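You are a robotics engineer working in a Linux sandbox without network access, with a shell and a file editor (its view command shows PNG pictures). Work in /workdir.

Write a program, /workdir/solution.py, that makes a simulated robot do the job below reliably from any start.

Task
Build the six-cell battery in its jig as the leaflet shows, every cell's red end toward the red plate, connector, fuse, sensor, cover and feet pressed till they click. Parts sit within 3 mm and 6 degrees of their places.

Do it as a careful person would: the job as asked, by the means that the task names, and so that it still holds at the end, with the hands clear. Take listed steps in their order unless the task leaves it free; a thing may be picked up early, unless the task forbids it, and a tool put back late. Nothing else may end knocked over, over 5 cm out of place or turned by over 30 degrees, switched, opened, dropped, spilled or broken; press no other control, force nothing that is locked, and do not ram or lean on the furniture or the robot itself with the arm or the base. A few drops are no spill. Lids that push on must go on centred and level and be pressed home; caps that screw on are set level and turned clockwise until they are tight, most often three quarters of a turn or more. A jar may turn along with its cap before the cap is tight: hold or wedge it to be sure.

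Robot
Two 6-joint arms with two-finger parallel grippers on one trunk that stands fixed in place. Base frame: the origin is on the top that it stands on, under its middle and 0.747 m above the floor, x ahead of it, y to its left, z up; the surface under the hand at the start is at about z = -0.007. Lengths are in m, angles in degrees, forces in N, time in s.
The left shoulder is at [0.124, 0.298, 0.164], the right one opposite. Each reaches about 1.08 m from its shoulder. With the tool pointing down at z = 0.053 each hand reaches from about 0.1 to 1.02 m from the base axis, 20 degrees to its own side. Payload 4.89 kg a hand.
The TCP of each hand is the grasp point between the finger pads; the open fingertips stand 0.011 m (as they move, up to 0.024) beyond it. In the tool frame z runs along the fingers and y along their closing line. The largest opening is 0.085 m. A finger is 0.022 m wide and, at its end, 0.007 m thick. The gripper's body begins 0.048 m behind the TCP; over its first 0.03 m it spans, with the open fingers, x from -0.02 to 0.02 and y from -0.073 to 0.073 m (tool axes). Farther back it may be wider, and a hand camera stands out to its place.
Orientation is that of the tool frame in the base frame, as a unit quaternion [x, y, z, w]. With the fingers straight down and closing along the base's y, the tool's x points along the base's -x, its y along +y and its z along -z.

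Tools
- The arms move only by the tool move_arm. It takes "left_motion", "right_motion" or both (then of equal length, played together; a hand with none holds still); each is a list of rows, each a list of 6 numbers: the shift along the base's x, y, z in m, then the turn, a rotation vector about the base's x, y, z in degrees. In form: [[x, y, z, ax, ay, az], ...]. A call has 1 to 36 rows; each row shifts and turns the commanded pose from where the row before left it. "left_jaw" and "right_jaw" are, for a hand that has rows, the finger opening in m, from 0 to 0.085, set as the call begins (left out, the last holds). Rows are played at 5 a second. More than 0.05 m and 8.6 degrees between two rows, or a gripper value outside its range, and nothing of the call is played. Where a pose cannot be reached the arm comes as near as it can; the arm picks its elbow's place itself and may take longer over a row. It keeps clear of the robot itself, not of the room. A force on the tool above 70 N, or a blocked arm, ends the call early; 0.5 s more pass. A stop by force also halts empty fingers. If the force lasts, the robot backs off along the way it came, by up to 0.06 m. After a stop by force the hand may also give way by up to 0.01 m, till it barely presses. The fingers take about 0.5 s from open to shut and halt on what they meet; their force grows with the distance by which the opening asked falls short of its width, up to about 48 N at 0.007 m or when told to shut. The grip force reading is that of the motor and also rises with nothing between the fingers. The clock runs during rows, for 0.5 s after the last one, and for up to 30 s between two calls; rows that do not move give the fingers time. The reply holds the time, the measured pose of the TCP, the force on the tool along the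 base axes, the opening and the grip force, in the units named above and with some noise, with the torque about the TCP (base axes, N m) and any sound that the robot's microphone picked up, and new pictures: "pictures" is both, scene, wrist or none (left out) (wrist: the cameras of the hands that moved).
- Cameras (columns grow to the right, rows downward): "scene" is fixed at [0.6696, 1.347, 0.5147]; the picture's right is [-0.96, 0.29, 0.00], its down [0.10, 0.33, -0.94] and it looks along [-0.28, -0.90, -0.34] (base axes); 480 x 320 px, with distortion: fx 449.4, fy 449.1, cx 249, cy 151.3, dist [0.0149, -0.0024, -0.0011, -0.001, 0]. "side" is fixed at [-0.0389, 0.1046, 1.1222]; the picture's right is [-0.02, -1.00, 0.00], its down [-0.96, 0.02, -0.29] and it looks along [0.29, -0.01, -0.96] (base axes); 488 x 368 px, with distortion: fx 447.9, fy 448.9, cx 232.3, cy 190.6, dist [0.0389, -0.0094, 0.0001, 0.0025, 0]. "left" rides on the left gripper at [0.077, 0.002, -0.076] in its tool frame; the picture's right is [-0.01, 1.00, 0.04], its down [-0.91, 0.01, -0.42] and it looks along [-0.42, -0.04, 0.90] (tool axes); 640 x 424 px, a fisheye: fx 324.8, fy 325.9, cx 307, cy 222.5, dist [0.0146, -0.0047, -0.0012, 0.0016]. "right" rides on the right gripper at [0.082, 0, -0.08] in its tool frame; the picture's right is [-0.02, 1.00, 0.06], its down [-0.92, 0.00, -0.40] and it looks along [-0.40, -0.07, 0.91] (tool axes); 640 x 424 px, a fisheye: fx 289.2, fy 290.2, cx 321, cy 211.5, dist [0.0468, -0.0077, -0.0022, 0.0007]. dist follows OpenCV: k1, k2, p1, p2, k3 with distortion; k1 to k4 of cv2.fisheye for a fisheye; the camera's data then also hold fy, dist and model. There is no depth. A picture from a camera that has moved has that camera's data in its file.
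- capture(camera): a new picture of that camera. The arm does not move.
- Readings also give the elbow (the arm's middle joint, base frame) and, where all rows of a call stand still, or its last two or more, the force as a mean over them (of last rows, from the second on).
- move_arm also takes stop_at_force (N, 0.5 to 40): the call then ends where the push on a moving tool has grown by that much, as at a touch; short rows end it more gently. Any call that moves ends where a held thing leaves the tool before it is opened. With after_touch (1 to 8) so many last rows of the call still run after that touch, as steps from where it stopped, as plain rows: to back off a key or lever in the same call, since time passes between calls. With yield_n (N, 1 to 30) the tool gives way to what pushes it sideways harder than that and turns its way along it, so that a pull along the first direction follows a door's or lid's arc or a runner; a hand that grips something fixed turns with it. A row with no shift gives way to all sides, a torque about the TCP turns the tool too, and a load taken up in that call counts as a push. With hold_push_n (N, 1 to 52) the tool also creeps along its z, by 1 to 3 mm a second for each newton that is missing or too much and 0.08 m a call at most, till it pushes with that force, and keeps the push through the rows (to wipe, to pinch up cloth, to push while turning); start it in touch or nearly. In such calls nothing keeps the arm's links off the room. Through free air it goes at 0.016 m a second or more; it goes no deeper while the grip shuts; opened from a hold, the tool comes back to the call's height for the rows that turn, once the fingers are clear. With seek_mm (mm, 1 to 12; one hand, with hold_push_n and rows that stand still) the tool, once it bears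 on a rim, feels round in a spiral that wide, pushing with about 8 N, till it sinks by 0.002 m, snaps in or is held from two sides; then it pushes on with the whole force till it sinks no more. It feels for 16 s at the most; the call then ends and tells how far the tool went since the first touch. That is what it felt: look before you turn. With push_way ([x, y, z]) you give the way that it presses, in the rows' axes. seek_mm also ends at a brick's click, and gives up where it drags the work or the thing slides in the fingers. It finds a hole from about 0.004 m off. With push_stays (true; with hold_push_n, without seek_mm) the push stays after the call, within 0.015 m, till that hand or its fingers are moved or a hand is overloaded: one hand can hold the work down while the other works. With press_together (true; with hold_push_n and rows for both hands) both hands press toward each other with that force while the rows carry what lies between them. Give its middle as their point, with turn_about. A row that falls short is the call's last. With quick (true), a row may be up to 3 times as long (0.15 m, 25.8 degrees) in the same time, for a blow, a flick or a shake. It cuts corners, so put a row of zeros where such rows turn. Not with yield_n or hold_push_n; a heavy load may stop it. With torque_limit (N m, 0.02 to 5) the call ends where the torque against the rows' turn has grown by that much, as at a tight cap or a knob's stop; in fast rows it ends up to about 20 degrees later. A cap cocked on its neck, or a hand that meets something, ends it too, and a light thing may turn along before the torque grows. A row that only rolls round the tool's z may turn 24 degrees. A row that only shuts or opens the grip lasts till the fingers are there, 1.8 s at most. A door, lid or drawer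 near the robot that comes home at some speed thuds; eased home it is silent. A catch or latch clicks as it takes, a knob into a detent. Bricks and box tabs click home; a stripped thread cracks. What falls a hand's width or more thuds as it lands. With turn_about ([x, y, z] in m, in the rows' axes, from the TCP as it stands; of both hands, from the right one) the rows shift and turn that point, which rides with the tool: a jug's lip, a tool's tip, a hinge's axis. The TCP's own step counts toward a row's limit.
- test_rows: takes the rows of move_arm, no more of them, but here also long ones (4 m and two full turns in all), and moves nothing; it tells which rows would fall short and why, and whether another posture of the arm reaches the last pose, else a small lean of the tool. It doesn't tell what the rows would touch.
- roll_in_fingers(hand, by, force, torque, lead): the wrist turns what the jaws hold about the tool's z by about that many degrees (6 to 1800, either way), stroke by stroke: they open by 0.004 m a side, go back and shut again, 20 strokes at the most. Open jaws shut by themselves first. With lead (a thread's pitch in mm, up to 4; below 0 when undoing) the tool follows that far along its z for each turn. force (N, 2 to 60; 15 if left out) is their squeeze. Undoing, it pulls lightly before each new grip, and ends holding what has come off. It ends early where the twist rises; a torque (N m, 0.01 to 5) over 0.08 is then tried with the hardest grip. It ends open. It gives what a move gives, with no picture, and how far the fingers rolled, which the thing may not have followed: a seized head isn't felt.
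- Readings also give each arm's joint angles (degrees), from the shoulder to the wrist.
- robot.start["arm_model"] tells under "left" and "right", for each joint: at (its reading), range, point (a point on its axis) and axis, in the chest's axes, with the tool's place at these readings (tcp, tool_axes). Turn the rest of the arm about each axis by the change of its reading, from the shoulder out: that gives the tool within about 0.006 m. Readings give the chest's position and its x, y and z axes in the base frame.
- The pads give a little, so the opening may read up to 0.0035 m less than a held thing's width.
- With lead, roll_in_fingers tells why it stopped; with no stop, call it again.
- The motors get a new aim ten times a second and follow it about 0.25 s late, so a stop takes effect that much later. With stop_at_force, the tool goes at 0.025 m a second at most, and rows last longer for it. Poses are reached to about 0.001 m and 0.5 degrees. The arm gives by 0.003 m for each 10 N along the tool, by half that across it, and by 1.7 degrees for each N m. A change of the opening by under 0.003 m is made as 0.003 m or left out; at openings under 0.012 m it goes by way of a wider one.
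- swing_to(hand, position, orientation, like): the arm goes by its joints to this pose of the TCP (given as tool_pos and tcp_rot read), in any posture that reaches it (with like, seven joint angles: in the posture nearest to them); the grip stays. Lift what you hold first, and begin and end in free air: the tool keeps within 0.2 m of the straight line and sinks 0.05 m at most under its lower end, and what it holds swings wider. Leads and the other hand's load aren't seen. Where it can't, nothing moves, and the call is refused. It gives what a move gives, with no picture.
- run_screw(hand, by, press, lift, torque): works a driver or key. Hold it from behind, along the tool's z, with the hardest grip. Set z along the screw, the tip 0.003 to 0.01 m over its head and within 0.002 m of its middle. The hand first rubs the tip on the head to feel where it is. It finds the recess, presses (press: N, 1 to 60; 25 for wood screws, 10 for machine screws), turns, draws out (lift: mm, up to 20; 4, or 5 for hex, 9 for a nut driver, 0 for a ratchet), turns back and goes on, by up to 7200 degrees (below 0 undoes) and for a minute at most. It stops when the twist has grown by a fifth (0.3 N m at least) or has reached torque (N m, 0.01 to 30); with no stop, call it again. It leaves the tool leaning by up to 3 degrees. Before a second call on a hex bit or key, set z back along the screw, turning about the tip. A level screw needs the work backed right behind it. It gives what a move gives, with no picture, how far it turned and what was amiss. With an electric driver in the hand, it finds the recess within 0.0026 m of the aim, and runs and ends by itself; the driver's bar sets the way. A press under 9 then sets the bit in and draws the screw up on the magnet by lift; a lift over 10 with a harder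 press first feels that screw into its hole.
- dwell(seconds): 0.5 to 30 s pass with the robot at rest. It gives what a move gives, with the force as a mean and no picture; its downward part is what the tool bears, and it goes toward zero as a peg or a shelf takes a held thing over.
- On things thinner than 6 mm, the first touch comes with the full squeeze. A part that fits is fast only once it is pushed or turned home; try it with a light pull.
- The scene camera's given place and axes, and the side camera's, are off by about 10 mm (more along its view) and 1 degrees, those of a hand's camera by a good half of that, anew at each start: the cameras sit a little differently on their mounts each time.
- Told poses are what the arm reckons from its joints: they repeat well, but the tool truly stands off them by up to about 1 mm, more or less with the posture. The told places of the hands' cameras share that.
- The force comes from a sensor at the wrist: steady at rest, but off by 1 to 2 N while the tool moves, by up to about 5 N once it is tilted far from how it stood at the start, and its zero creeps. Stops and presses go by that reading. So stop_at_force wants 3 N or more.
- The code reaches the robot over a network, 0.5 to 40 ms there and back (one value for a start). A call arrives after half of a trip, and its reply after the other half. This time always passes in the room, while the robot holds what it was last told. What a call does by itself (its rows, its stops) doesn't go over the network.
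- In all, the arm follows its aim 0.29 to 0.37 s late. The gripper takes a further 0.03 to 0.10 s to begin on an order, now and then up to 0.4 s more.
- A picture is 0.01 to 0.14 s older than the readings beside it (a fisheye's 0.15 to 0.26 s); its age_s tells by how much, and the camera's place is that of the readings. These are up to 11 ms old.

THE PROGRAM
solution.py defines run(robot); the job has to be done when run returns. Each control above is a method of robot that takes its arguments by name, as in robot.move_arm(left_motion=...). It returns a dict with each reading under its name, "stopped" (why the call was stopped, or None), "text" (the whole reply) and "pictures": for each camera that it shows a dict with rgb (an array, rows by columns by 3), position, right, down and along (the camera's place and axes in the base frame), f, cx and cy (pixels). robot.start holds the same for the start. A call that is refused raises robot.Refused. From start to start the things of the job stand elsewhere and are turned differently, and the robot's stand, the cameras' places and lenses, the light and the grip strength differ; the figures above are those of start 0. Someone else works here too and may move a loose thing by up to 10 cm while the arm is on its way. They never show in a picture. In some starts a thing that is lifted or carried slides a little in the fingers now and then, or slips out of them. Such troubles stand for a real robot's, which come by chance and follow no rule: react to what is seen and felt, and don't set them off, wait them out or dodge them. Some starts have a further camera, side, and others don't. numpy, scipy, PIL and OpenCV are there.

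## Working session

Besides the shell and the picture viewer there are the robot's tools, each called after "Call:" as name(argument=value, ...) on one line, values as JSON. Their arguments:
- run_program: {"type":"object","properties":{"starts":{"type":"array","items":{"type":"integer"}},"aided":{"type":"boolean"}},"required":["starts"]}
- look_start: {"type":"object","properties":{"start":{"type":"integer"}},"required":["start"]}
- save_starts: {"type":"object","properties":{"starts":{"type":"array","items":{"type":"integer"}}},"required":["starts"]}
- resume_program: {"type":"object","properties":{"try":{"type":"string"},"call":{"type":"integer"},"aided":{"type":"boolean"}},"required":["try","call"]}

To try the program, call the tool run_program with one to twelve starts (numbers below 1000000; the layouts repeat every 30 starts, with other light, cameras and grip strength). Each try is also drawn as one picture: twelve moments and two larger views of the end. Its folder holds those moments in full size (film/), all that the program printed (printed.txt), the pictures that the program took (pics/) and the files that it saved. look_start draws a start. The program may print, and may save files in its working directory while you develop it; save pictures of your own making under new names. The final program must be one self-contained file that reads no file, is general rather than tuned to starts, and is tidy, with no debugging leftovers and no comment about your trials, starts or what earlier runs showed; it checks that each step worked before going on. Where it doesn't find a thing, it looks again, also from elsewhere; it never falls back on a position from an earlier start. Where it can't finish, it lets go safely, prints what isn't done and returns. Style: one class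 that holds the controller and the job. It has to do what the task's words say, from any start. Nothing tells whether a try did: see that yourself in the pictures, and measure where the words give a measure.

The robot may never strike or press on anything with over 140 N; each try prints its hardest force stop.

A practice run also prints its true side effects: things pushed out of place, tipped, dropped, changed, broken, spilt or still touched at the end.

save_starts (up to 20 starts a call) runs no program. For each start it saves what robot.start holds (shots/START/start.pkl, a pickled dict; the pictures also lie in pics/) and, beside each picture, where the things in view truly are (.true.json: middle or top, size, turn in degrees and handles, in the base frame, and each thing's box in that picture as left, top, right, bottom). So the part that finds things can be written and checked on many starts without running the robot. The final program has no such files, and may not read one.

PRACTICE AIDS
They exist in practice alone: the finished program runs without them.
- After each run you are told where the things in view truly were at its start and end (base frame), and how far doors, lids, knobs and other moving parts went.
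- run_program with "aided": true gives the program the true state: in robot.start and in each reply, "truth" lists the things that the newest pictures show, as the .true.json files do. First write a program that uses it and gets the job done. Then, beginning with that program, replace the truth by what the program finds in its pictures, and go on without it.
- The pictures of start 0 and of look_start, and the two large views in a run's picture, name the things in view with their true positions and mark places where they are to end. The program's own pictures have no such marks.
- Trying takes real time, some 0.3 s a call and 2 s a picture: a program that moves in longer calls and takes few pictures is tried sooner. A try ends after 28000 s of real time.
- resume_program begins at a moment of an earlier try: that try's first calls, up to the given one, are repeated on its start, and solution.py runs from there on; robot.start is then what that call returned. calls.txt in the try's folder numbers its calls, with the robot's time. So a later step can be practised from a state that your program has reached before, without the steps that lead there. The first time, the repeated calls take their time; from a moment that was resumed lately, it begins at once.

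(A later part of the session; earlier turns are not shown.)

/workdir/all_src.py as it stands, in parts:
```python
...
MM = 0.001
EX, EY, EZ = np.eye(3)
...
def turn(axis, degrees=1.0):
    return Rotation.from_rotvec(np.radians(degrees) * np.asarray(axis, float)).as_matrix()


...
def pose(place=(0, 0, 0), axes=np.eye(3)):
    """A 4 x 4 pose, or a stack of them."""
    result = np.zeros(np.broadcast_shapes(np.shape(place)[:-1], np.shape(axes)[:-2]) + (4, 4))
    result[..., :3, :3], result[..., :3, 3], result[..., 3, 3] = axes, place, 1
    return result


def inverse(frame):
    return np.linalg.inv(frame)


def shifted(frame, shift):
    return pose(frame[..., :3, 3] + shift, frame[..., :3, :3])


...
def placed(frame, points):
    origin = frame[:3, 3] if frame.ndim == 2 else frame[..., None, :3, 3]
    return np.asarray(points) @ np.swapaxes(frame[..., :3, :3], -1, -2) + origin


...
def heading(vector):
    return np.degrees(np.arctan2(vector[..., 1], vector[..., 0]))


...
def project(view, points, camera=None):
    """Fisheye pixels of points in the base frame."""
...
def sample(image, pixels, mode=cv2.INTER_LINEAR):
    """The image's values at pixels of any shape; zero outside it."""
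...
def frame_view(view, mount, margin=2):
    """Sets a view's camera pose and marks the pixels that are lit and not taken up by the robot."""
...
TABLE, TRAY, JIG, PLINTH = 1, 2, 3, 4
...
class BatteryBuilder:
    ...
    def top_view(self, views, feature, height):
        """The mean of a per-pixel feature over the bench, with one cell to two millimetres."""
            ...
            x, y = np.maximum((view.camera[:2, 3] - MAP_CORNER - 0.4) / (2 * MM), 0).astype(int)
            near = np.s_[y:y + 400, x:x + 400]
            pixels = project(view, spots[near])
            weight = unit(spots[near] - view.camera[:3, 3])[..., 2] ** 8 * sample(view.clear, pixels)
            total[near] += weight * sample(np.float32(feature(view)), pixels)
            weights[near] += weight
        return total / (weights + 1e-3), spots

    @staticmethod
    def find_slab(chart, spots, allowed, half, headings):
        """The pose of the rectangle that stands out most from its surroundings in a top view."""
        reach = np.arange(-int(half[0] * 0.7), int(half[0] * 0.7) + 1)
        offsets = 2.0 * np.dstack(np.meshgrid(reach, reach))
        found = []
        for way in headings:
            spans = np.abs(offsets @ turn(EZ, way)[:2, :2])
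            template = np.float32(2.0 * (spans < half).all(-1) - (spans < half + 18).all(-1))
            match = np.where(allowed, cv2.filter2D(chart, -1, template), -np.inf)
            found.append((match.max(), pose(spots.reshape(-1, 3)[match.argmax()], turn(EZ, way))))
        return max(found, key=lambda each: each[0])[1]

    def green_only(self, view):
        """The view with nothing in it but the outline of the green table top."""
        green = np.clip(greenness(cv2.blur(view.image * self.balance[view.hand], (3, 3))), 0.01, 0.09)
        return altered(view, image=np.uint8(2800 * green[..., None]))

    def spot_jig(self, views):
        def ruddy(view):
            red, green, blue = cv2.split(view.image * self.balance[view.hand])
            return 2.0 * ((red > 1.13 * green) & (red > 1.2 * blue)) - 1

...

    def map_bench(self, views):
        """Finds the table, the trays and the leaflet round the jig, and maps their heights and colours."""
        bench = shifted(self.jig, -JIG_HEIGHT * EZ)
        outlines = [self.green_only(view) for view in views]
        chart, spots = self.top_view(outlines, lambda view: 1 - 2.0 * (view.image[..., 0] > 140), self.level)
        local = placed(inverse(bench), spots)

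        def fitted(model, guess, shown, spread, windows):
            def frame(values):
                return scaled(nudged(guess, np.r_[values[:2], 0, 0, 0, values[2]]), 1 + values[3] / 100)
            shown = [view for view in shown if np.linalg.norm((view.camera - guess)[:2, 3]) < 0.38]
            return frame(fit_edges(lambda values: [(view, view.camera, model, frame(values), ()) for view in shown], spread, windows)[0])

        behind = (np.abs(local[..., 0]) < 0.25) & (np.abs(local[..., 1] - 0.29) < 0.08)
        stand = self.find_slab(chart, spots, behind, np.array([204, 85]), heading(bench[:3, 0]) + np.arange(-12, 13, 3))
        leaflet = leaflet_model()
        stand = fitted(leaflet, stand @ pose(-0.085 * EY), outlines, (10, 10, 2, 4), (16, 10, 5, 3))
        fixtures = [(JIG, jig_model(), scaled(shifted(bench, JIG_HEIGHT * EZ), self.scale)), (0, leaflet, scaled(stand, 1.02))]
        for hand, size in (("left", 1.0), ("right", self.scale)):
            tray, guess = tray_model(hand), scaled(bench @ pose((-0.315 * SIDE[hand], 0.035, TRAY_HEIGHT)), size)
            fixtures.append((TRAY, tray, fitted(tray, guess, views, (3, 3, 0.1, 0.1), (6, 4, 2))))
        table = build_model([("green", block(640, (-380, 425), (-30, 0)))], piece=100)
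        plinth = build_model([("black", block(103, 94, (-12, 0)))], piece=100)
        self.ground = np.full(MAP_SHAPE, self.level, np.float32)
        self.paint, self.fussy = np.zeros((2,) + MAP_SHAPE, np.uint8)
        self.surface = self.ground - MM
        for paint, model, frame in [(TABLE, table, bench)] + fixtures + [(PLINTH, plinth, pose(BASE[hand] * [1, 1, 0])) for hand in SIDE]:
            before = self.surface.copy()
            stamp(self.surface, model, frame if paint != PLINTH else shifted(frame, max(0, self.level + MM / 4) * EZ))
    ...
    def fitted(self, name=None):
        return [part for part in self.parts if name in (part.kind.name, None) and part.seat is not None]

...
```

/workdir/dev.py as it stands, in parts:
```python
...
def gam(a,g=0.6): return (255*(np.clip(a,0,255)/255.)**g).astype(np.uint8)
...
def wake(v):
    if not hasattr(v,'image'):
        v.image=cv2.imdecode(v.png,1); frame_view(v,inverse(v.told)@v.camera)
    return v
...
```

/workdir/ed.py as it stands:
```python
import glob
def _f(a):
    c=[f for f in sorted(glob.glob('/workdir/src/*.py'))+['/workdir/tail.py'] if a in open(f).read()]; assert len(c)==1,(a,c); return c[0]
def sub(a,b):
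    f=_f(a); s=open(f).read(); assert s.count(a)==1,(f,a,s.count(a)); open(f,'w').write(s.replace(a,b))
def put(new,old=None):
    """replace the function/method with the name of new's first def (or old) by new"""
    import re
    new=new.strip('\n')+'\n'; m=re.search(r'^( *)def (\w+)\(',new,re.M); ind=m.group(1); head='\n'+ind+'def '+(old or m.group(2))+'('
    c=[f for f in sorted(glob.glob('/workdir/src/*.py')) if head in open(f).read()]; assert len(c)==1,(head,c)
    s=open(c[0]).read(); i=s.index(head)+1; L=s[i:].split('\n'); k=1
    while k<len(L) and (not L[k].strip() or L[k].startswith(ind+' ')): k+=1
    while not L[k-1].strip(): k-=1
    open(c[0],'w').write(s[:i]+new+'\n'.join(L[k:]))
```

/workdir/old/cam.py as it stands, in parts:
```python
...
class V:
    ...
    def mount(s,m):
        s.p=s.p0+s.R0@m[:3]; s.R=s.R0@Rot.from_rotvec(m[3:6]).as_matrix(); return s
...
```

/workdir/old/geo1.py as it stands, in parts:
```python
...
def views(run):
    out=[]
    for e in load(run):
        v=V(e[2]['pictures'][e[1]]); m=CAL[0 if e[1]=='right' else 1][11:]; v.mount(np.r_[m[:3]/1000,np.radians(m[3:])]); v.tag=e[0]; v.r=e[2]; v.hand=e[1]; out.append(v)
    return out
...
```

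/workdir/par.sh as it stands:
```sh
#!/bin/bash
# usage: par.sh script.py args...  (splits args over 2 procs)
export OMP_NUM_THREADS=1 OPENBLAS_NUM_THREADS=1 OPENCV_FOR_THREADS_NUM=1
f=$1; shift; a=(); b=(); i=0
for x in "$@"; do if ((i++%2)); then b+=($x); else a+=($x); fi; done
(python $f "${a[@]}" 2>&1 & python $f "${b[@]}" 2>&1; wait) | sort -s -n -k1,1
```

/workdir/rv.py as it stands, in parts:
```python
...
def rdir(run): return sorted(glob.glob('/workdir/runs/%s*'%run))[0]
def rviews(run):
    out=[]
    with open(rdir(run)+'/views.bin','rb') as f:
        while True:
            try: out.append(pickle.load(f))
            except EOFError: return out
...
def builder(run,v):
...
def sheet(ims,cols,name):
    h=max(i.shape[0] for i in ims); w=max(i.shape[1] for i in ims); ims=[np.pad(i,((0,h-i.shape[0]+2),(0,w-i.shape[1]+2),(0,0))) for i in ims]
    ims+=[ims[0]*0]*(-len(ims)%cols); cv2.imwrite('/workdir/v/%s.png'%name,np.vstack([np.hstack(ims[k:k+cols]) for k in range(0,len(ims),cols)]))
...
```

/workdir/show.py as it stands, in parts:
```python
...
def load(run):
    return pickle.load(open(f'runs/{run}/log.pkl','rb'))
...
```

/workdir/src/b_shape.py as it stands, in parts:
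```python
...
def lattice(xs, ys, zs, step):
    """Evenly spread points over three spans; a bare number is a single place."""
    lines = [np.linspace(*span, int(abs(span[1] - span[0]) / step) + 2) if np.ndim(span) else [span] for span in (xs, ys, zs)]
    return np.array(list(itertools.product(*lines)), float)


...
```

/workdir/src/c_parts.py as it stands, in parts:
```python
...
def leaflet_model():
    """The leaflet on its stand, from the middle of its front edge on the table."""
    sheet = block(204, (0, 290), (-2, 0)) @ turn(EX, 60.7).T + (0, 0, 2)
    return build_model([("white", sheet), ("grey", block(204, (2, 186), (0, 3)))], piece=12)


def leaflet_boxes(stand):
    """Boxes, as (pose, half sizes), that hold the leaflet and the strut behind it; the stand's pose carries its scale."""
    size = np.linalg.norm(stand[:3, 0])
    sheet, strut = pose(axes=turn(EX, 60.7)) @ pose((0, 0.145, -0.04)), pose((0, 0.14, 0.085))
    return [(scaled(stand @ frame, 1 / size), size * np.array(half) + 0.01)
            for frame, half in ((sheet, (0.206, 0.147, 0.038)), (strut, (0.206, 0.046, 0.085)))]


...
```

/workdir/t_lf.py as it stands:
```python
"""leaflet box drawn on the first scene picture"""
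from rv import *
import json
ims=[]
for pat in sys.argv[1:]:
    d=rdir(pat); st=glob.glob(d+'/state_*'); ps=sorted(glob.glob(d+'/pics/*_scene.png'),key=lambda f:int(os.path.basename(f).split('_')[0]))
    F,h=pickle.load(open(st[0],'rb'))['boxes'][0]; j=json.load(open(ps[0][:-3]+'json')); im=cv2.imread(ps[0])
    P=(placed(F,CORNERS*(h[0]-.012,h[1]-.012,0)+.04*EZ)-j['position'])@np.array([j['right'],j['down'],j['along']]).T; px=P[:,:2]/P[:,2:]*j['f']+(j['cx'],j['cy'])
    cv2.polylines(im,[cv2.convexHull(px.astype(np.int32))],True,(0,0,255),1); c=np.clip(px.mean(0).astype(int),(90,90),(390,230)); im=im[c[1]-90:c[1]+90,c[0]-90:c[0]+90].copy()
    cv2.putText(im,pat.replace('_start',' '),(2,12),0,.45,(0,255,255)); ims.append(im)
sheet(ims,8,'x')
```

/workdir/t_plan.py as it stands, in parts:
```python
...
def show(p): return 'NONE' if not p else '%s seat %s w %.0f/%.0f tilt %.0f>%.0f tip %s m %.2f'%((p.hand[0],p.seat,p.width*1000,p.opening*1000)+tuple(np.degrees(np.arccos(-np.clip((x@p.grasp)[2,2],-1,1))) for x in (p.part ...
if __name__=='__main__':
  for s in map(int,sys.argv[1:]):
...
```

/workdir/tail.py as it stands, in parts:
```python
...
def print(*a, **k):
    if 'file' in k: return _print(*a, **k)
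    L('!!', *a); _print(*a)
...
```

View /workdir/v/x.png

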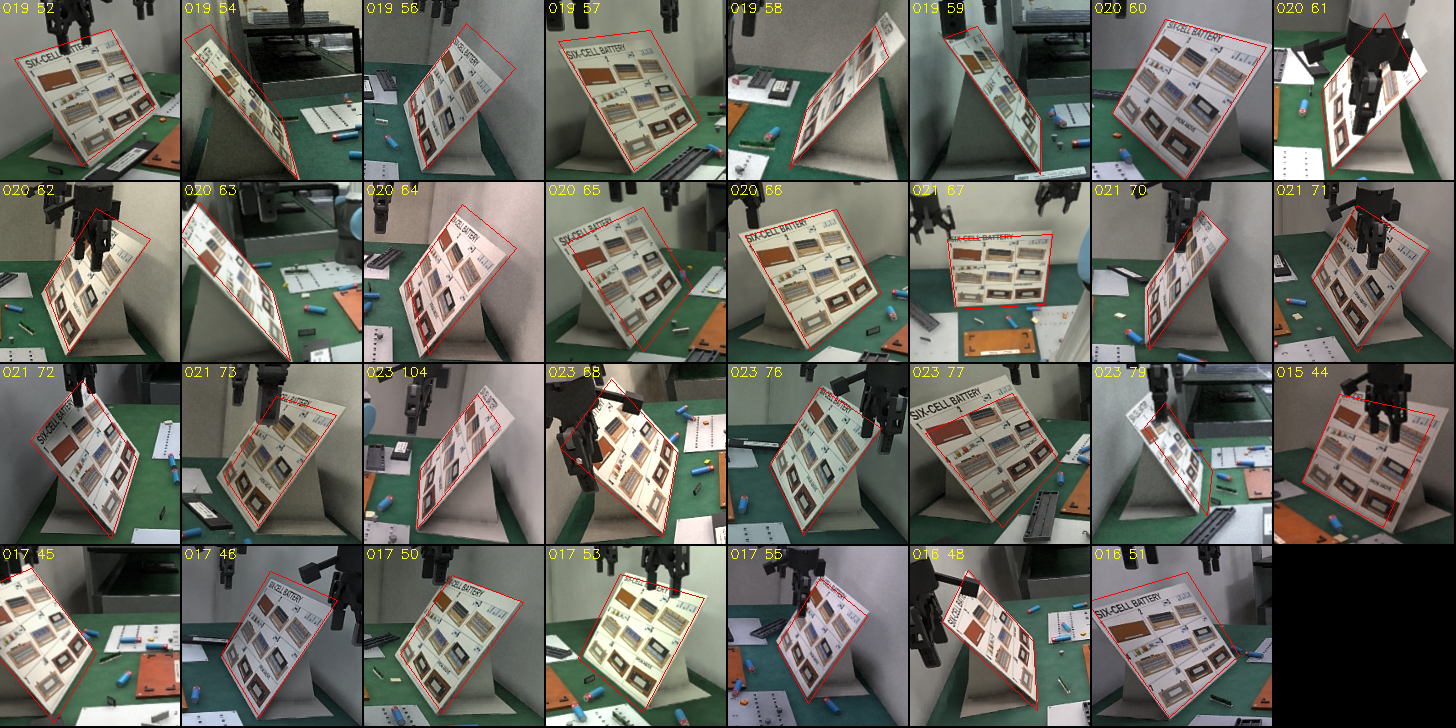

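```bash
cd /workdir; cat src/d_vis.py | sed -n 1,150p; cat vw.py
```

```text
# ---------------------------------------------------------------- cameras and model fitting

def project(view, points, camera=None):
    """Fisheye pixels of points in the base frame."""
    camera = view.camera if camera is None else camera
    local = (points - camera[:3, 3]) @ camera[:3, :3]
    radius = np.sqrt(local[..., 0] ** 2 + local[..., 1] ** 2) + 1e-12
    angle = np.minimum(np.arctan2(radius, local[..., 2]), 1.6)
    square, k = angle * angle, view.distortion
    bent = angle * (1 + square * (k[0] + square * (k[1] + square * (k[2] + square * k[3]))))
    return local[..., :2] * (bent / radius)[..., None] * view.focal + view.centre


def sight_lines(view, pixels):
    """Unit rays through pixels, in the camera's axes."""
    plain = (pixels - view.centre) / view.focal
    bent = np.linalg.norm(plain, axis=-1) + 1e-12
    angle, k = bent, view.distortion
    for _ in range(8):
        square = angle * angle
        angle = bent / (1 + square * (k[0] + square * (k[1] + square * (k[2] + square * k[3]))))
    return np.concatenate([plain * (np.sin(angle) / bent)[..., None], np.cos(angle)[..., None]], -1)


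def sample(image, pixels, mode=cv2.INTER_LINEAR):
    """The image's values at pixels of any shape; zero outside it."""
    flat = pixels.reshape(-1, 2)
    grid = np.zeros((len(flat) // 1024 + 1, 1024, 2), np.float32)
    grid.reshape(-1, 2)[:len(flat)] = flat
    values = cv2.remap(image, grid, None, mode).reshape((-1,) + image.shape[2:])
    return np.float32(values[:len(flat)]).reshape(pixels.shape[:-1] + image.shape[2:])


def altered(record, **changes):
    return Record(**{**vars(record), **changes})


def without(records, *unwanted):
    return [record for record in records if all(record is not each for each in unwanted)]


def blank_out(view, corners, margin):
    """Marks the pixels behind a convex body as hidden."""
    starts, ends = (corners[each] for each in np.triu_indices(len(corners), 1))
    points = corners if len(corners) > 24 else np.linspace(starts, ends, 9).reshape(-1, 3)
    points = points[unit(points - view.camera[:3, 3]) @ view.camera[:3, 2] > 0.15]
    if len(points) > 2:
        hull = cv2.convexHull(project(view, points).round().astype(np.int32))
        cv2.fillConvexPoly(view.clear, hull, 0)
        cv2.polylines(view.clear, [hull], True, 0, 2 * margin + 1)


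def frame_view(view, mount, margin=2):
    """Sets a view's camera pose and marks the pixels that are lit and not taken up by the robot."""
    view.camera = view.told @ mount
    circle = np.linalg.norm(project(view, turn(EY, 63) @ EZ, pose()) - view.centre)
    view.lit = cv2.circle(np.zeros(view.image.shape[:2], np.uint8), tuple(map(int, view.centre)), int(circle), 1, -1)
    view.lit = np.pad(view.lit[4:-4, 4:-4], 4)
    view.clear = view.lit.copy()
    for _, corners in gripper_solids(view.opening):
        blank_out(view, placed(view.tool, corners * MM), margin)
    points, radii = robot_balls(view.hand, view.tool, view.other)
    ranges = np.linalg.norm(points - view.camera[:3, 3], axis=1)
    ahead = (points - view.camera[:3, 3]) @ view.camera[:3, 2] > 0.1 * ranges
    for pixel, share in zip(project(view, points[ahead]), (radii / ranges)[ahead]):
        cv2.circle(view.clear, tuple(map(int, pixel)), int(1.05 * view.focal[0] * np.arcsin(min(share, 0.7))), 0, -1)
    return view


def visible_edges(model, eye):
    """Which edge pieces face an eye that is given in the model's frame."""
    first, second = dot(eye - model.middles, model.firsts) > 0, dot(eye - model.middles, model.seconds) > 0
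    return np.where(model.smooth, first != second, first | second)


def hidden_by(model, eye, points):
    """Which points the model hides from an eye, all in the model's frame."""
    rays = eye - points
    starts = points + 0.15 * MM * unit(rays)
    hidden = np.zeros(len(points), bool)
    for planes in model.planes:
        height, rate = starts @ planes[:, :3].T + planes[:, 3] + 1e-6, rays @ planes[:, :3].T + 1e-15
        enter = np.where(rate < 0, -height / rate, 0).max(1)
        leave = np.where(rate > 0, -height / rate, 1).min(1)
        hidden |= enter < leave
    return hidden


def edges_in_sight(view, camera, model, frame, blockers=()):
    """Middles and spans, in the model's frame, of the edge pieces that a view shows."""
    eye = placed(inverse(frame), camera[:3, 3])
    keep = visible_edges(model, eye)
    middles, spans = model.middles[keep], model.spans[keep]
    keep = np.abs(dot(unit(spans), unit(eye - middles))) < 0.95
    if len(model.planes) > 1:
        keep &= ~hidden_by(model, eye, middles)
    for other, other_frame in blockers:
        back = inverse(other_frame)
        keep &= ~hidden_by(other, placed(back, camera[:3, 3]), placed(back @ frame, middles))
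    keep &= sample(view.clear, project(view, placed(frame, middles), camera)) > 0
    return middles[keep], spans[keep]


def measure_edges(view, camera, middles, spans, window):
    """Finds the picture's edge near each piece: its plane of sight, strength and offset in pixels."""
    centre = project(view, middles, camera)
    run = project(view, middles + spans / 2, camera) - project(view, middles - spans / 2, camera)
    across = unit(run[:, ::-1] * [-1, 1])
    offsets = np.arange(-window - 2, window + 2.1, 0.5)
    pixels = (centre[:, None, None] + np.linspace(-0.4, 0.4, 5)[:, None, None] * run[:, None, None]
              + offsets[:, None] * across[:, None, None])
    profile = sample(view.image, pixels, cv2.INTER_CUBIC).mean(1)
    slope = 2 * np.linalg.norm(ndimage.gaussian_filter1d(profile, 1.0, axis=1, order=1), axis=2)
    before, here, after = slope[:, :-2], slope[:, 1:-1], slope[:, 2:]
    peaks = (here > before) & (here >= after) & (np.abs(offsets[1:-1]) <= window)
    merit = peaks * np.sqrt(np.maximum(here - 1.0, 0)) * np.exp(-0.8 * (offsets[1:-1] / window) ** 2)
    best = np.arange(len(merit)), merit.argmax(1)
    offset = offsets[1:-1][best[1]] + 0.25 * (before - after)[best] / np.minimum((before - 2 * here + after)[best], -1e-6)
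    strength = np.where(merit[best] > 0, np.clip((here[best] - np.median(slope, 1) - 0.7) / 3.5, 0, 1), 0)
    offset = np.where(strength > 0, offset, 0)
    found = centre + offset[:, None] * across
    return unit(np.cross(sight_lines(view, found - unit(run)), sight_lines(view, found + unit(run)))), strength, offset


def fit_edges(scene, spread, windows, start=None):
    """Fits parameters so that models lie on the pictures' edges.

    scene(parameters) lists (view, camera pose, model, model pose, things in front), and
    spread says how far each parameter is expected to lie from zero.  Returns the
    parameters and, for each entry, the share of its edges that the picture bears out.
    """
    spread = np.asarray(spread, float)
    values = np.zeros(len(spread)) if start is None else np.array(start, float)

    def observe(window):
        found = []
        for view, camera, model, frame, blockers in scene(values):
            middles, spans = edges_in_sight(view, camera, model, frame, blockers)
            found.append((middles,) + measure_edges(view, camera, placed(frame, middles), spans @ frame[:3, :3].T, window))
        return found

    def misses(trial, found):
        return np.concatenate([dot(unit(placed(inverse(camera) @ frame, middles)), planes) * view.focal[0]
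                               for (view, camera, _, frame, _), (middles, planes, _, _) in zip(scene(trial), found)])

    for window in windows:
        found = observe(window)
        miss, strength = misses(values, found), np.concatenate([each[2] for each in found])
"""vw.py run n1 n2 ... : crops round the shell (or -a whole pictures) of views with those call numbers"""
from rv import *
args=[a for a in sys.argv[2:] if not a.startswith('-')]
V=[v for v in rviews(sys.argv[1]) if any((int(a.split(':')[0])<=v.n<=int(a.split(':')[-1])) for a in args)]
ims=[]
for v in V:
    B=builder(sys.argv[1],v); wake(v)
    if '-a' in sys.argv: a=gam(v.image[:,:,::-1],.7).copy()
    else:
        P=project(v,placed(B.jig,CORNERS*[.12,.04,.02]+[0,0,.02])); lo=np.clip(P.min(0),0,[640,424]).astype(int); hi=np.clip(P.max(0),0,[640,424]).astype(int)
        a=gam(v.image[lo[1]:hi[1],lo[0]:hi[0],::-1],.7); k=min(640/a.shape[1],480/a.shape[0]); a=cv2.resize(a,None,fx=k,fy=k,interpolation=cv2.INTER_CUBIC)
    cv2.putText(a,'%d %s'%(v.n,v.tag),(3,14),0,.5,(0,255,255)); ims.append(a)
sheet(ims,2 if len(ims)<5 else 3,'x')
```

```bash
cd /workdir; sed -n 150,290p src/d_vis.py; cat > t_lv.py <<'E'
from rv import *
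V=rviews(sys.argv[1]); V=[v for v in V if 'jig' not in v.state]
ims=[]
for v in V:
    wake(v); a=cv2.resize(gam(v.image[:,:,::-1],.8),None,fx=.4,fy=.4,interpolation=cv2.INTER_AREA); cv2.putText(a,'%d %s'%(v.n,v.hand[0]),(3,14),0,.5,(0,255,255)); ims.append(a)
sheet(ims,6,'x')
E
python t_lv.py 023_start104
```

```text
        miss, strength = misses(values, found), np.concatenate([each[2] for each in found])
        slopes = np.array([(misses(values + step, found) - miss) / 0.01 for step in 0.01 * np.eye(len(values))]).T
        step = np.zeros(len(values))
        for softness in (1.0, 0.5, 0.25, 0.2):
            weight = strength / (1 + ((miss + slopes @ step) / (softness * window)) ** 2)
            normal = slopes.T @ (slopes * weight[:, None]) + np.diag(spread ** -2)
            step = -np.linalg.solve(normal, slopes.T @ (weight * miss) + values / spread ** 2)
        values = values + step
    support = [np.sum(strength * np.exp(-offset ** 2)) / (len(strength) + 1) for _, _, strength, offset in observe(2.5)]
    return values, np.array(support)


# ---------------------------------------------------------------- telling parts from the bench

TABLE, TRAY, JIG, PLINTH = 1, 2, 3, 4
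GROUND_SPREAD = {TABLE: (0.05, 0.2, 0.13), TRAY: (0.025, 0.13, 0.05), JIG: (0.07, 0.18, 0.1), PLINTH: (0.05, 0.2, 0.15)}


def greenness(image):
    return (image[..., 1] - image[..., 0]) / (image[..., 1] + image[..., 0] + 5)


def likeness(name, shades, light=1.0, shadow=1.0):
    """How well hue, saturation and brightness agree with a named colour, from 0 to 1; shadow may dim and tint it further."""
    hue, latitude, dullest, richest, darkest, brightest = COLOURS[name]
    hues, saturations, values = shades[..., 0], shades[..., 1], shades[..., 2] / light
    misfit = (np.maximum(np.abs(wrapped(hues - hue)) - latitude, 0) / 7) ** 2
    misfit += ((saturations - np.clip(saturations, dullest, richest / shadow)) / (0.05 + 0.12 * dullest)) ** 2
    misfit += (np.log(values / np.clip(values, darkest * shadow, brightest)) / 0.28) ** 2
    return np.exp(-misfit / 2)


def usual_colour(image, region):
    """The smooth colour of a region, continued beyond it."""
    small = cv2.resize(np.dstack([image * region[..., None], region.astype(np.float32)]), None,
                       fx=0.25, fy=0.25, interpolation=cv2.INTER_AREA)
    filled = small + 0.01 * cv2.GaussianBlur(small, (0, 0), 5) + 1e-6 * np.r_[np.median(image[region][::7], 0), 1]
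    smooth = cv2.medianBlur((filled[..., :3] / filled[..., 3:] + 0.49).astype(np.uint8), 27)
    return cv2.resize(smooth.astype(np.float32), region.shape[::-1])


def weigh_pixels(view, balance, paint, busy):
    """Works out each pixel's colour, how unlike the bare bench it is, and the run of the edges."""
    image = cv2.GaussianBlur(np.float32(view.image), (0, 0), 0.8)
    view.shades = cv2.cvtColor(image * balance + 4, cv2.COLOR_RGB2HSV)
    bleached = (image.max(-1) > 220) & (view.shades[..., 1] < 0.17) | (image.min(-1) > 220)
    view.shades[bleached, :2] = COLOURS["cream"][0], 0.11
    green, value, plain = greenness(image * balance), view.shades[..., 2], (view.clear > 0) & ~busy
    view.bench = paint > 0
    table = value[plain & (paint == TABLE)]
    value /= 2.2 * np.median(table) if len(table) > 500 else np.percentile(value, 90)
    view.odd = np.zeros_like(value)
    white = np.percentile(np.r_[value[plain & (paint == TRAY)], 1], 80)
    for ground, typical in ((TABLE, green > 0.04), (TRAY, (value > 0.68 * white) & (view.shades[..., 1] < 0.2)),
                            (JIG, green < -0.04), (PLINTH, (value < 0.6) & (view.shades[..., 1] < 0.25))):
        here = paint == ground
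        region = here & plain & typical
        if region.sum() > 30:
            change = np.log((image[here] + 6) / (usual_colour(image, region)[here] + 6))
            tint, darker, lighter = GROUND_SPREAD[ground]
            light = change.mean(1)
            misfit = (change.std(1) / tint) ** 2 + (light / np.where(light < 0, darker, lighter)) ** 2
            view.odd[here] = np.clip((misfit - 1.5) / 5, 0, 1)
    vivid = np.max([likeness(name, view.shades[busy]) for name in ("blue", "yellow")], 0) ** 4
    view.odd[busy] *= np.where(paint[busy] == TRAY, np.clip(-20 * green[busy] - 0.5, vivid, 1), vivid)
    view.sure = np.where(busy, view.odd, 1)
    across, down = (cv2.Sobel(image, -1, *order) / (8 * np.sqrt(image + 20)) for order in ((1, 0), (0, 1)))
    energy = dot(across, across) + dot(down, down)
    view.grain = np.dstack([dot(across, across) - dot(down, down), 2 * dot(across, down)])
    view.grain /= (cv2.dilate(energy, np.ones((3, 3))) + 0.06)[..., None]


def discounted(view, parts):
    """The view with the pixels that some parts account for taken as no sign of anything else."""
    view = altered(view, odd=view.odd.copy(), sure=view.sure.copy()) if parts else view
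    for part in parts:
        model, rest = part.kind.model, altered(view, clear=np.ones_like(view.clear))
        blank_out(rest, placed(part.frame, CORNERS * model.half if len(model.bodies) > 2 else model.corners), 2)
        here = rest.clear == 0
        view.odd[here] *= 1 - np.max([likeness(name, view.shades[here], light) for name in model.colours for light in (SIDE_LIGHT, 1)], 0)
        view.sure[here] = np.maximum(view.odd[here], 0.25)
    return view


def pose_scores(model, frames, views):
    """For a stack of poses: the evidence for the model there, and its share of the most there could be."""
    evidence, most, weights = np.zeros(len(frames)), 1e-9, 1e-9
    some = np.random.default_rng(0).permutation(len(model.middles))[:200]
    lengths = np.linalg.norm(model.spans[some], axis=1) / MM * len(model.middles) / len(some)
    points, middles, aheads = (placed(frames, each) for each in (model.points, model.middles[some], (model.middles + 0.1 * model.spans)[some]))
    for view in views:
        eyes = ((view.camera[:3, 3] - frames[:, :3, 3])[:, None] @ frames[:, :3, :3])[:, 0]
        slants = unit(eyes) @ model.normals.T
        owner, index = np.nonzero((slants > 0.05) & (points[..., 2] > under(view.rim, points)))
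        pixels = project(view, points[owner, index])
        tones = (model.tones + 2 * (frames[:, 2, :3] @ model.normals.T > 0.7))[owner, index]
        faces = owner, model.patch * slants[owner, index], sample(view.clear, pixels), np.choose(tones, sample(view.marks, pixels).T)
        first, second = (eyes @ normals[some].T > dot(normals, model.middles)[some] for normals in (model.firsts, model.seconds))
        owner, index = np.nonzero(np.where(model.smooth[some], first != second, first | second) & (middles[..., 2] > under(view.rim, middles)))
        pixels, ahead = project(view, middles[owner, index]), project(view, aheads[owner, index])
        (u, v), grain = unit(ahead - pixels).T, sample(view.grain, pixels)
        edges = (owner, lengths[index] * np.where((first != second)[owner, index], 3, 1.2), grain[:, 2],
                 (grain[:, 0] * (v * v - u * u) - 2 * grain[:, 1] * u * v - 0.25) / 0.75)
        weight = 1 / np.median(dot(eyes, eyes))
        weights += weight
        for owner, area, seen, agreement in (faces, edges):
            evidence += weight * np.bincount(owner, area * seen * agreement, len(frames))
            most += weight * np.bincount(owner, area * (0.3 + 0.7 * seen), len(frames))
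    return evidence / weights, evidence / most


def marked(view, model, spot, others):
    """A cut-out of a view round a spot, scored for the model's two colours, with other parts left out."""
    view = altered(view, clear=view.clear.copy())
    for other, frame in others:
        blank_out(view, placed(frame, other.corners if len(other.bodies) < 3 else CORNERS * other.half), 0)
    pixels = project(view, spot + CORNERS * (model.half.max() * np.array([1.2, 1.2, 0]) + 0.025))
    (x0, y0), (x1, y1) = np.clip([pixels.min(0), pixels.max(0)], [[0], [2]], np.array(view.clear.shape[::-1]) - [[2], [0]]).astype(int)
    image, shades, odd, sure, clear, grain = (each[y0:y1, x0:x1] for each in (
        view.image, view.shades, view.odd, view.sure, view.clear, view.grain))
    tones = [likeness(name, shades, light, light) * np.maximum(0.7 + 1.1 * odd, 1.3 * (name == "paper")) - 0.7 - 0.1 * sure
             for light in (SIDE_LIGHT, 1.0) for name in model.colours]
    return altered(view, image=image, clear=clear, centre=view.centre - (x0, y0), marks=np.float32(np.dstack(tones)),
                   grain=np.float32(np.dstack([grain, clear * (0.2 + 0.8 * sure)])))


def lettering(sign, frame, view):
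    """How clearly a view shows a part's print, from 1 up where it is there; None where that face is out of sight."""
    print_points = placed(frame, sign.patches[0])
    if (unit(view.camera[:3, 3] - print_points[0]) @ frame[:3, :3] @ sign.normal < 0.25
            or sample(view.clear, project(view, print_points)).min() == 0):
        return None
    shifts = np.outer(np.arange(-1, 1.1, 0.5) * MM, sign.across)[:, None]
    ink, *bare = (np.log(sample(view.image, project(view, placed(frame, patch + shifts))) + 25).mean(1) @ sign.tint for patch in sign.patches)
    return np.min(ink - bare, 0).max()
```

View /workdir/v/x.png

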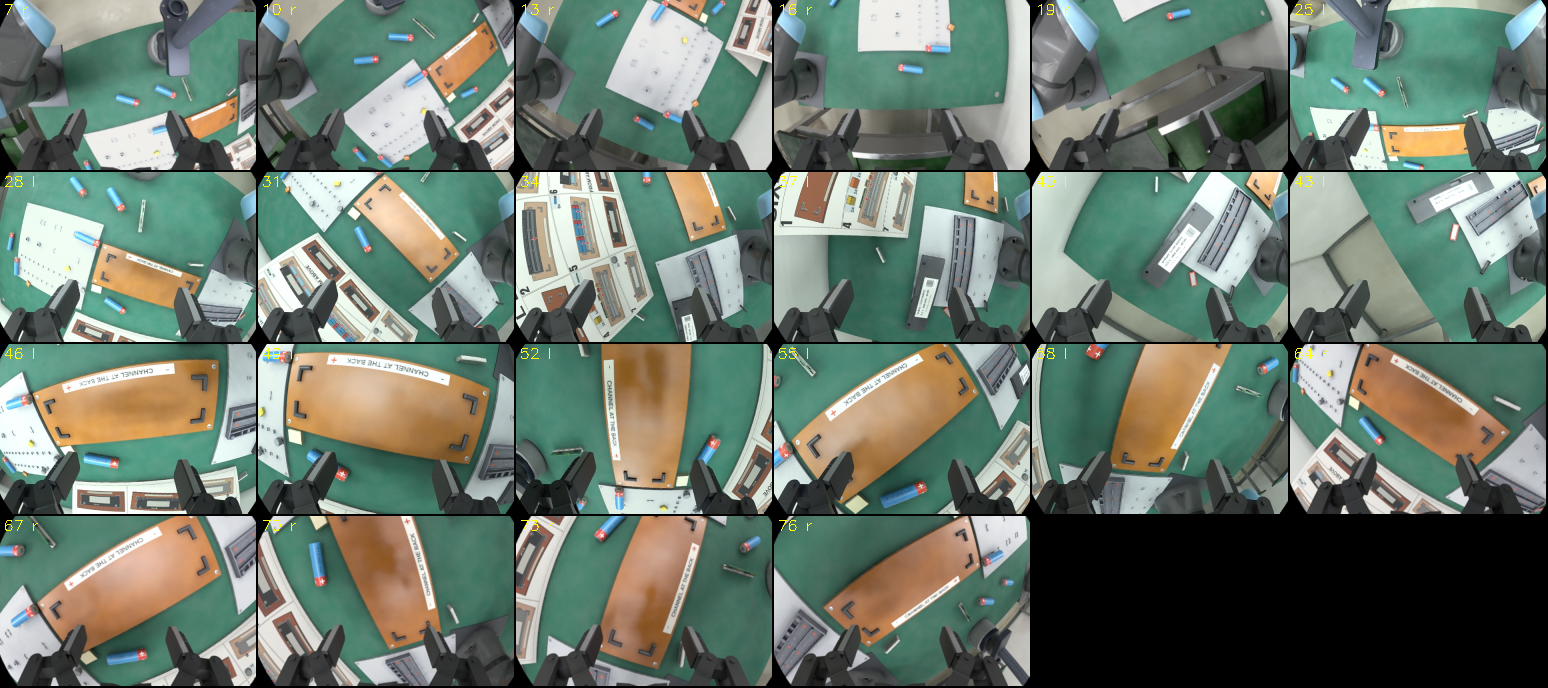

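```bash
cd /workdir; grep -n "def lattice" -A8 src/b_shape.py; grep -n "def wake" -A8 dev.py; cat > e1.py <<'E'
from ed import *
sub('''    def map_bench(self, views):
''','''    @staticmethod
    def spot_leaflet(outlines, bench):
        """The pose behind the jig at which the leaflet's sheet stands out best from the green table."""
        sheet = lattice((-234, 234), (-30, 150), 0, 12)
        beyond = np.maximum(np.abs(sheet[:, 0]) - 204, -sheet[:, 1])
        near = np.flatnonzero(beyond > -36)[::2]
        stands = bench @ pose(lattice((-150, 200), (160, 280), 0, 10)[:, None] * MM, turn(np.outer(range(-12, 13, 3), EZ))).reshape(-1, 4, 4)
        points, merits = placed(stands, sheet[near] @ LEAFLET_LEAN.T * MM), 0
        for view in outlines:
            green = np.float32((view.image[..., 0] > 140) - 0.5) * view.clear
            merits += sample(green, project(view, points)) @ np.sign(beyond[near])
        return stands[np.argmax(merits)]

    def map_bench(self, views):
''')
sub('''        chart, spots = self.top_view(outlines, lambda view: 1 - 2.0 * (view.image[..., 0] > 140), self.level)
        local = placed(inverse(bench), spots)
''','')
sub('''        behind = (np.abs(local[..., 0]) < 0.25) & (np.abs(local[..., 1] - 0.29) < 0.08)
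        stand = self.find_slab(chart, spots, behind, np.array([204, 85]), heading(bench[:3, 0]) + np.arange(-12, 13, 3))
        leaflet = leaflet_model()
        stand = fitted(leaflet, stand @ pose(-0.085 * EY), outlines, (10, 10, 2, 4), (16, 10, 5, 3))
''','''        leaflet = leaflet_model()
        stand = fitted(leaflet, self.spot_leaflet(outlines, bench), outlines, (10, 10, 2, 4), (16, 10, 5, 3))
''')
sub('''            shown = [view for view in shown if np.linalg.norm((view.camera - guess)[:2, 3]) < 0.38]
''','')
sub('''            fixtures.append((TRAY, tray, fitted(tray, guess, views, (3''','''            near = [view for view in views if np.linalg.norm((view.camera - guess)[:2, 3]) < 0.38]
            fixtures.append((TRAY, tray, fitted(tray, guess, near, (3''')
sub("@ turn(EX, 60.7).T + (0, 0, 2)","@ LEAFLET_LEAN.T + (0, 0, 2)")
sub("pose(axes=turn(EX, 60.7))","pose(axes=LEAFLET_LEAN)")
E
python e1.py; sed -n 1,20p src/c_parts.py
```

```text
27:def lattice(xs, ys, zs, step):
28-    """Evenly spread points over three spans; a bare number is a single place."""
29-    lines = [np.linspace(*span, int(abs(span[1] - span[0]) / step) + 2) if np.ndim(span) else [span] for span in (xs, ys, zs)]
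30-    return np.array(list(itertools.product(*lines)), float)
31-
32-
33-def inside(planes, points):
34-    return (points @ planes[:, :3].T + planes[:, 3]).max(-1) < 0
35-
61:def wake(v):
62-    if not hasattr(v,'image'):
63-        v.image=cv2.imdecode(v.png,1); frame_view(v,inverse(v.told)@v.camera)
64-    return v
65-def data(s):
66-    return pickle.load(open(sorted(glob.glob(f'/workdir/runs/*_start{s}/views.pkl'))[0],'rb'))
67-DS=(30,31,32,33,34,35,36,37,38,40,41)
68-def cdata(s):
69-    """calibrated views; returns jigs per hand, scale, views"""


# ---------------------------------------------------------------- the kit, at its nominal size

JIG_HALF, TRAY_HALF = np.array([139.62, 54.59]), np.array([139.7, 129.7])
JIG_HEIGHT, TRAY_HEIGHT = 0.010, 0.006
JIG_LABEL = (-75.36, 75.36), (-51.54, -38.2)
BAYS, ROWS, CHANNEL = (-71.3, 0, 71.3), (-16.3, 5.3), 21.6
STEPS = (("shell",), ("minus plate", "link plate", "plus plate"), ("board", "connector", "fuse", "sensor"),
         ("cell",), ("cover",), ("foot",))
LOOK_ALIKES = ("minus plate", "link plate", "board", "connector", "foot")

# hue, its latitude, and the ranges of saturation and of brightness on a face that looks up
COLOURS = {"blue": (205, 14, 0.35, 1, 0.35, 3), "red": (0, 12, 0.4, 1, 0.35, 3), "orange": (26, 9, 0.35, 1, 0.5, 3),
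           "yellow": (54, 12, 0.45, 1, 0.45, 3), "cream": (55, 22, 0.13, 0.34, 0.65, 3), "green": (128, 28, 0.14, 1, 0.2, 0.85),
           "white": (0, 180, 0, 0.15, 0.68, 3), "paper": (0, 180, 0, 0.15, 0.72, 3), "grey": (0, 180, 0, 0.11, 0.4, 0.9),
           "metal": (0, 180, 0, 0.25, 0.25, 1.15), "slate": (0, 180, 0, 0.15, 0.1, 0.62), "black": (0, 180, 0, 0.25, 0, 0.48)}
SIDE_LIGHT = 0.55
```

```bash
cd /workdir; grep -c "def spot_leaflet" src/f_bench.py; grep -q "^LEAFLET_LEAN" src/c_parts.py || python - <<'E'
from ed import *
sub('''BAYS, ROWS, CHANNEL =''','''LEAFLET_LEAN = turn(EX, 60.7)
BAYS, ROWS, CHANNEL =''')
E
cat > t_leaf.py <<'E'
"""map_bench offline: leaflet pose in the jig frame; saves boxes to leaf/<run>.pkl"""
from rv import *
os.makedirs('leaf',exist_ok=True)
def first(run):
    out=[]
    with open(rdir(run)+'/views.bin','rb') as f:
        while True:
            v=pickle.load(f)
            if 'jig' in v.state: return out,v
            out.append(v)
def bearings(run):
    V,w=first(run); B=builder(run,w)
    for v in V:
        wake(v); v.told,v.tool=shifted(np.array([v.told,v.tool]),B.offset[v.hand]); frame_view(v,B.mount[v.hand])
    return B,V
if __name__=='__main__':
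  for run in sys.argv[1:]:
    B,V=bearings(run); old=B.boxes[0]; t=time.time(); g=[]
    sp=B.spot_leaflet; B.spot_leaflet=lambda *a:(g.append(sp(*a)),g[-1])[1]
    B.map_bench(V); pickle.dump(B.boxes,open('leaf/%s.pkl'%run,'wb'))
    def f(b):
        F,h=b; s=(h[0]-.01)/.206; F=inverse(B.jig)@F; p=placed(F,np.array([0,-.145,.04])*s)*1000; return '%4.0f %4.0f %5.1f %.3f'%(p[0],p[1],heading(F[:3,0]),s)
    G=inverse(B.jig)@g[0]
    print(int(run.split('start')[1])%30,run.replace('_start',':'),'old',f(old),'| guess',(G[:2,3]*1000).round(),round(heading(G[:3,0])),'| new',f(B.boxes[0]),'%.0fs'%(time.time()-t))
E
ls runs | grep -E '^0(16|17|19|20|21|23)' | while read d; do ls runs/$d/state_* >/dev/null 2>&1 && echo $d; done > good_runs.txt; echo 015_start44 >> good_runs.txt; time ./par.sh t_leaf.py $(cat good_runs.txt)
```

```text
1
0 020:60 old   78  220   4.6 0.978 | guess [ 83. 225.] 6 | new   78  220   4.6 0.978 9s
1 020:61 old   35  195  -0.9 1.012 | guess [ 35. 197.] 0 | new   35  195  -0.9 1.012 9s
2 020:62 old    8  203   1.4 1.057 | guess [ 25. 197.] 3 | new   14  203   1.4 1.026 9s
2 016:32 old    7  203   1.3 1.019 | guess [  6. 197.] 0 | new    7  203   1.3 1.060 9s
3 016:33 old    3  203  -0.6 1.019 | guess [  6. 197.] 0 | new    3  203  -0.6 1.021 9s
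3 020:63 old    2  201  -0.5 1.026 | guess [ -4. 197.] -3 | new    2  201  -0.5 1.026 9s
4 020:64 old   99  217   5.6 0.981 | guess [103. 215.] 6 | new   99  216   5.6 0.980 9s
4 016:34 old  100  218   5.5 1.019 | guess [103. 215.] 3 | new  100  217   5.5 0.981 10s
5 020:65 old   32  194   2.9 0.968 | guess [ 35. 197.] 3 | new   32  194   2.9 0.968 9s
6 016:36 old  -11  213   4.4 1.019 | guess [-14. 206.] 3 | new  -11  212   4.5 1.034 9s
6 020:66 old  -11  219   4.8 0.972 | guess [-14. 215.] 3 | new  -11  219   4.8 0.973 9s
7 021:67 old   19  200   1.1 1.014 | guess [ 15. 197.] 0 | new   19  200   1.1 1.013 10s
8 023:68 old  -19  190  -0.5 1.009 | guess [-14. 188.] 0 | new  -19  190  -0.5 1.009 9s
10 021:70 old  -44  208  -4.2 1.056 | guess [-53. 206.] -6 | new  -44  208  -4.2 1.056 9s
11 021:71 old   21  211  -1.8 1.031 | guess [ 15. 206.] -3 | new   21  211  -1.8 1.031 9s
12 021:72 old    5  210   0.2 0.995 | guess [  6. 206.] 0 | new    5  210   0.2 0.995 9s
13 021:73 old -139  209   1.4 1.014 | guess [-92. 215.] 0 | new  -96  211   1.3 0.992 9s
14 023:104 old  -59  196  -1.0 1.024 | guess [-63. 188.] -3 | new  -58  196  -1.1 1.029 10s
14 015:44 old  -63  196  -1.0 1.019 | guess [-62. 188.] -3 | new  -58  195  -1.0 1.024 9s
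15 017:45 old    7  214  -3.0 1.019 | guess [  6. 215.] -3 | new    7  213  -3.0 1.003 9s
16 017:46 old    3  212   0.1 1.019 | guess [  6. 215.] 0 | new    3  211   0.1 1.008 10s
16 023:76 old    3  210   0.0 1.009 | guess [  6. 206.] 0 | new    3  210   0.0 1.009 9s
17 023:77 old  -17  209  -1.4 1.013 | guess [-24. 206.] -3 | new  -19  209  -1.4 1.003 9s
18 016:48 old   43  204   3.6 1.019 | guess [ 44. 206.] 3 | new   43  204   3.6 0.963 9s
19 023:79 old  -23  195  -0.1 0.970 | guess [ 15. 197.] 0 | new   -0  195  -0.1 1.080 9s
20 017:50 old   17  199  -0.9 1.019 | guess [  6. 197.] -3 | new   17  199  -0.9 1.039 9s
21 016:51 old   -6  205  -4.2 1.019 | guess [-14. 206.] -6 | new   -6  205  -4.2 0.958 9s
22 017:52 old   11  178  -0.4 1.019 | guess [  6. 169.] -3 | new   11  178  -0.4 1.051 10s
22 019:52 old   11  178  -0.4 1.019 | guess [ 25. 178.] 0 | new   11  178  -0.4 1.051 9s
23 017:53 old   12  191   2.1 1.019 | guess [  6. 188.] 0 | new   12  190   2.1 1.000 9s
24 017:54 old   87  239  -1.6 1.019 | guess [ 83. 234.] 0 | new   87  239  -1.6 0.968 9s
24 019:54 old   87  239  -1.6 1.019 | guess [ 83. 234.] 0 | new   87  238  -1.6 0.968 9s
25 017:55 old    0  216   3.5 1.019 | guess [ -4. 206.] 3 | new    1  216   3.6 1.026 9s
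26 019:56 old   18  201   3.8 1.019 | guess [ 25. 197.] 3 | new   18  201   3.8 0.958 9s
27 019:57 old  -43  227  -1.5 1.019 | guess [-43. 225.] 0 | new  -43  226  -1.5 1.007 9s
28 019:58 old  -34  214  -0.3 1.019 | guess [-43. 206.] 0 | new  -34  213  -0.3 1.064 9s
29 019:59 old   70  221  -1.5 1.019 | guess [ 83. 215.] 0 | new   70  220  -1.5 1.058 9s
real	5m12.825s
user	10m3.195s
sys	0m2.059s
```

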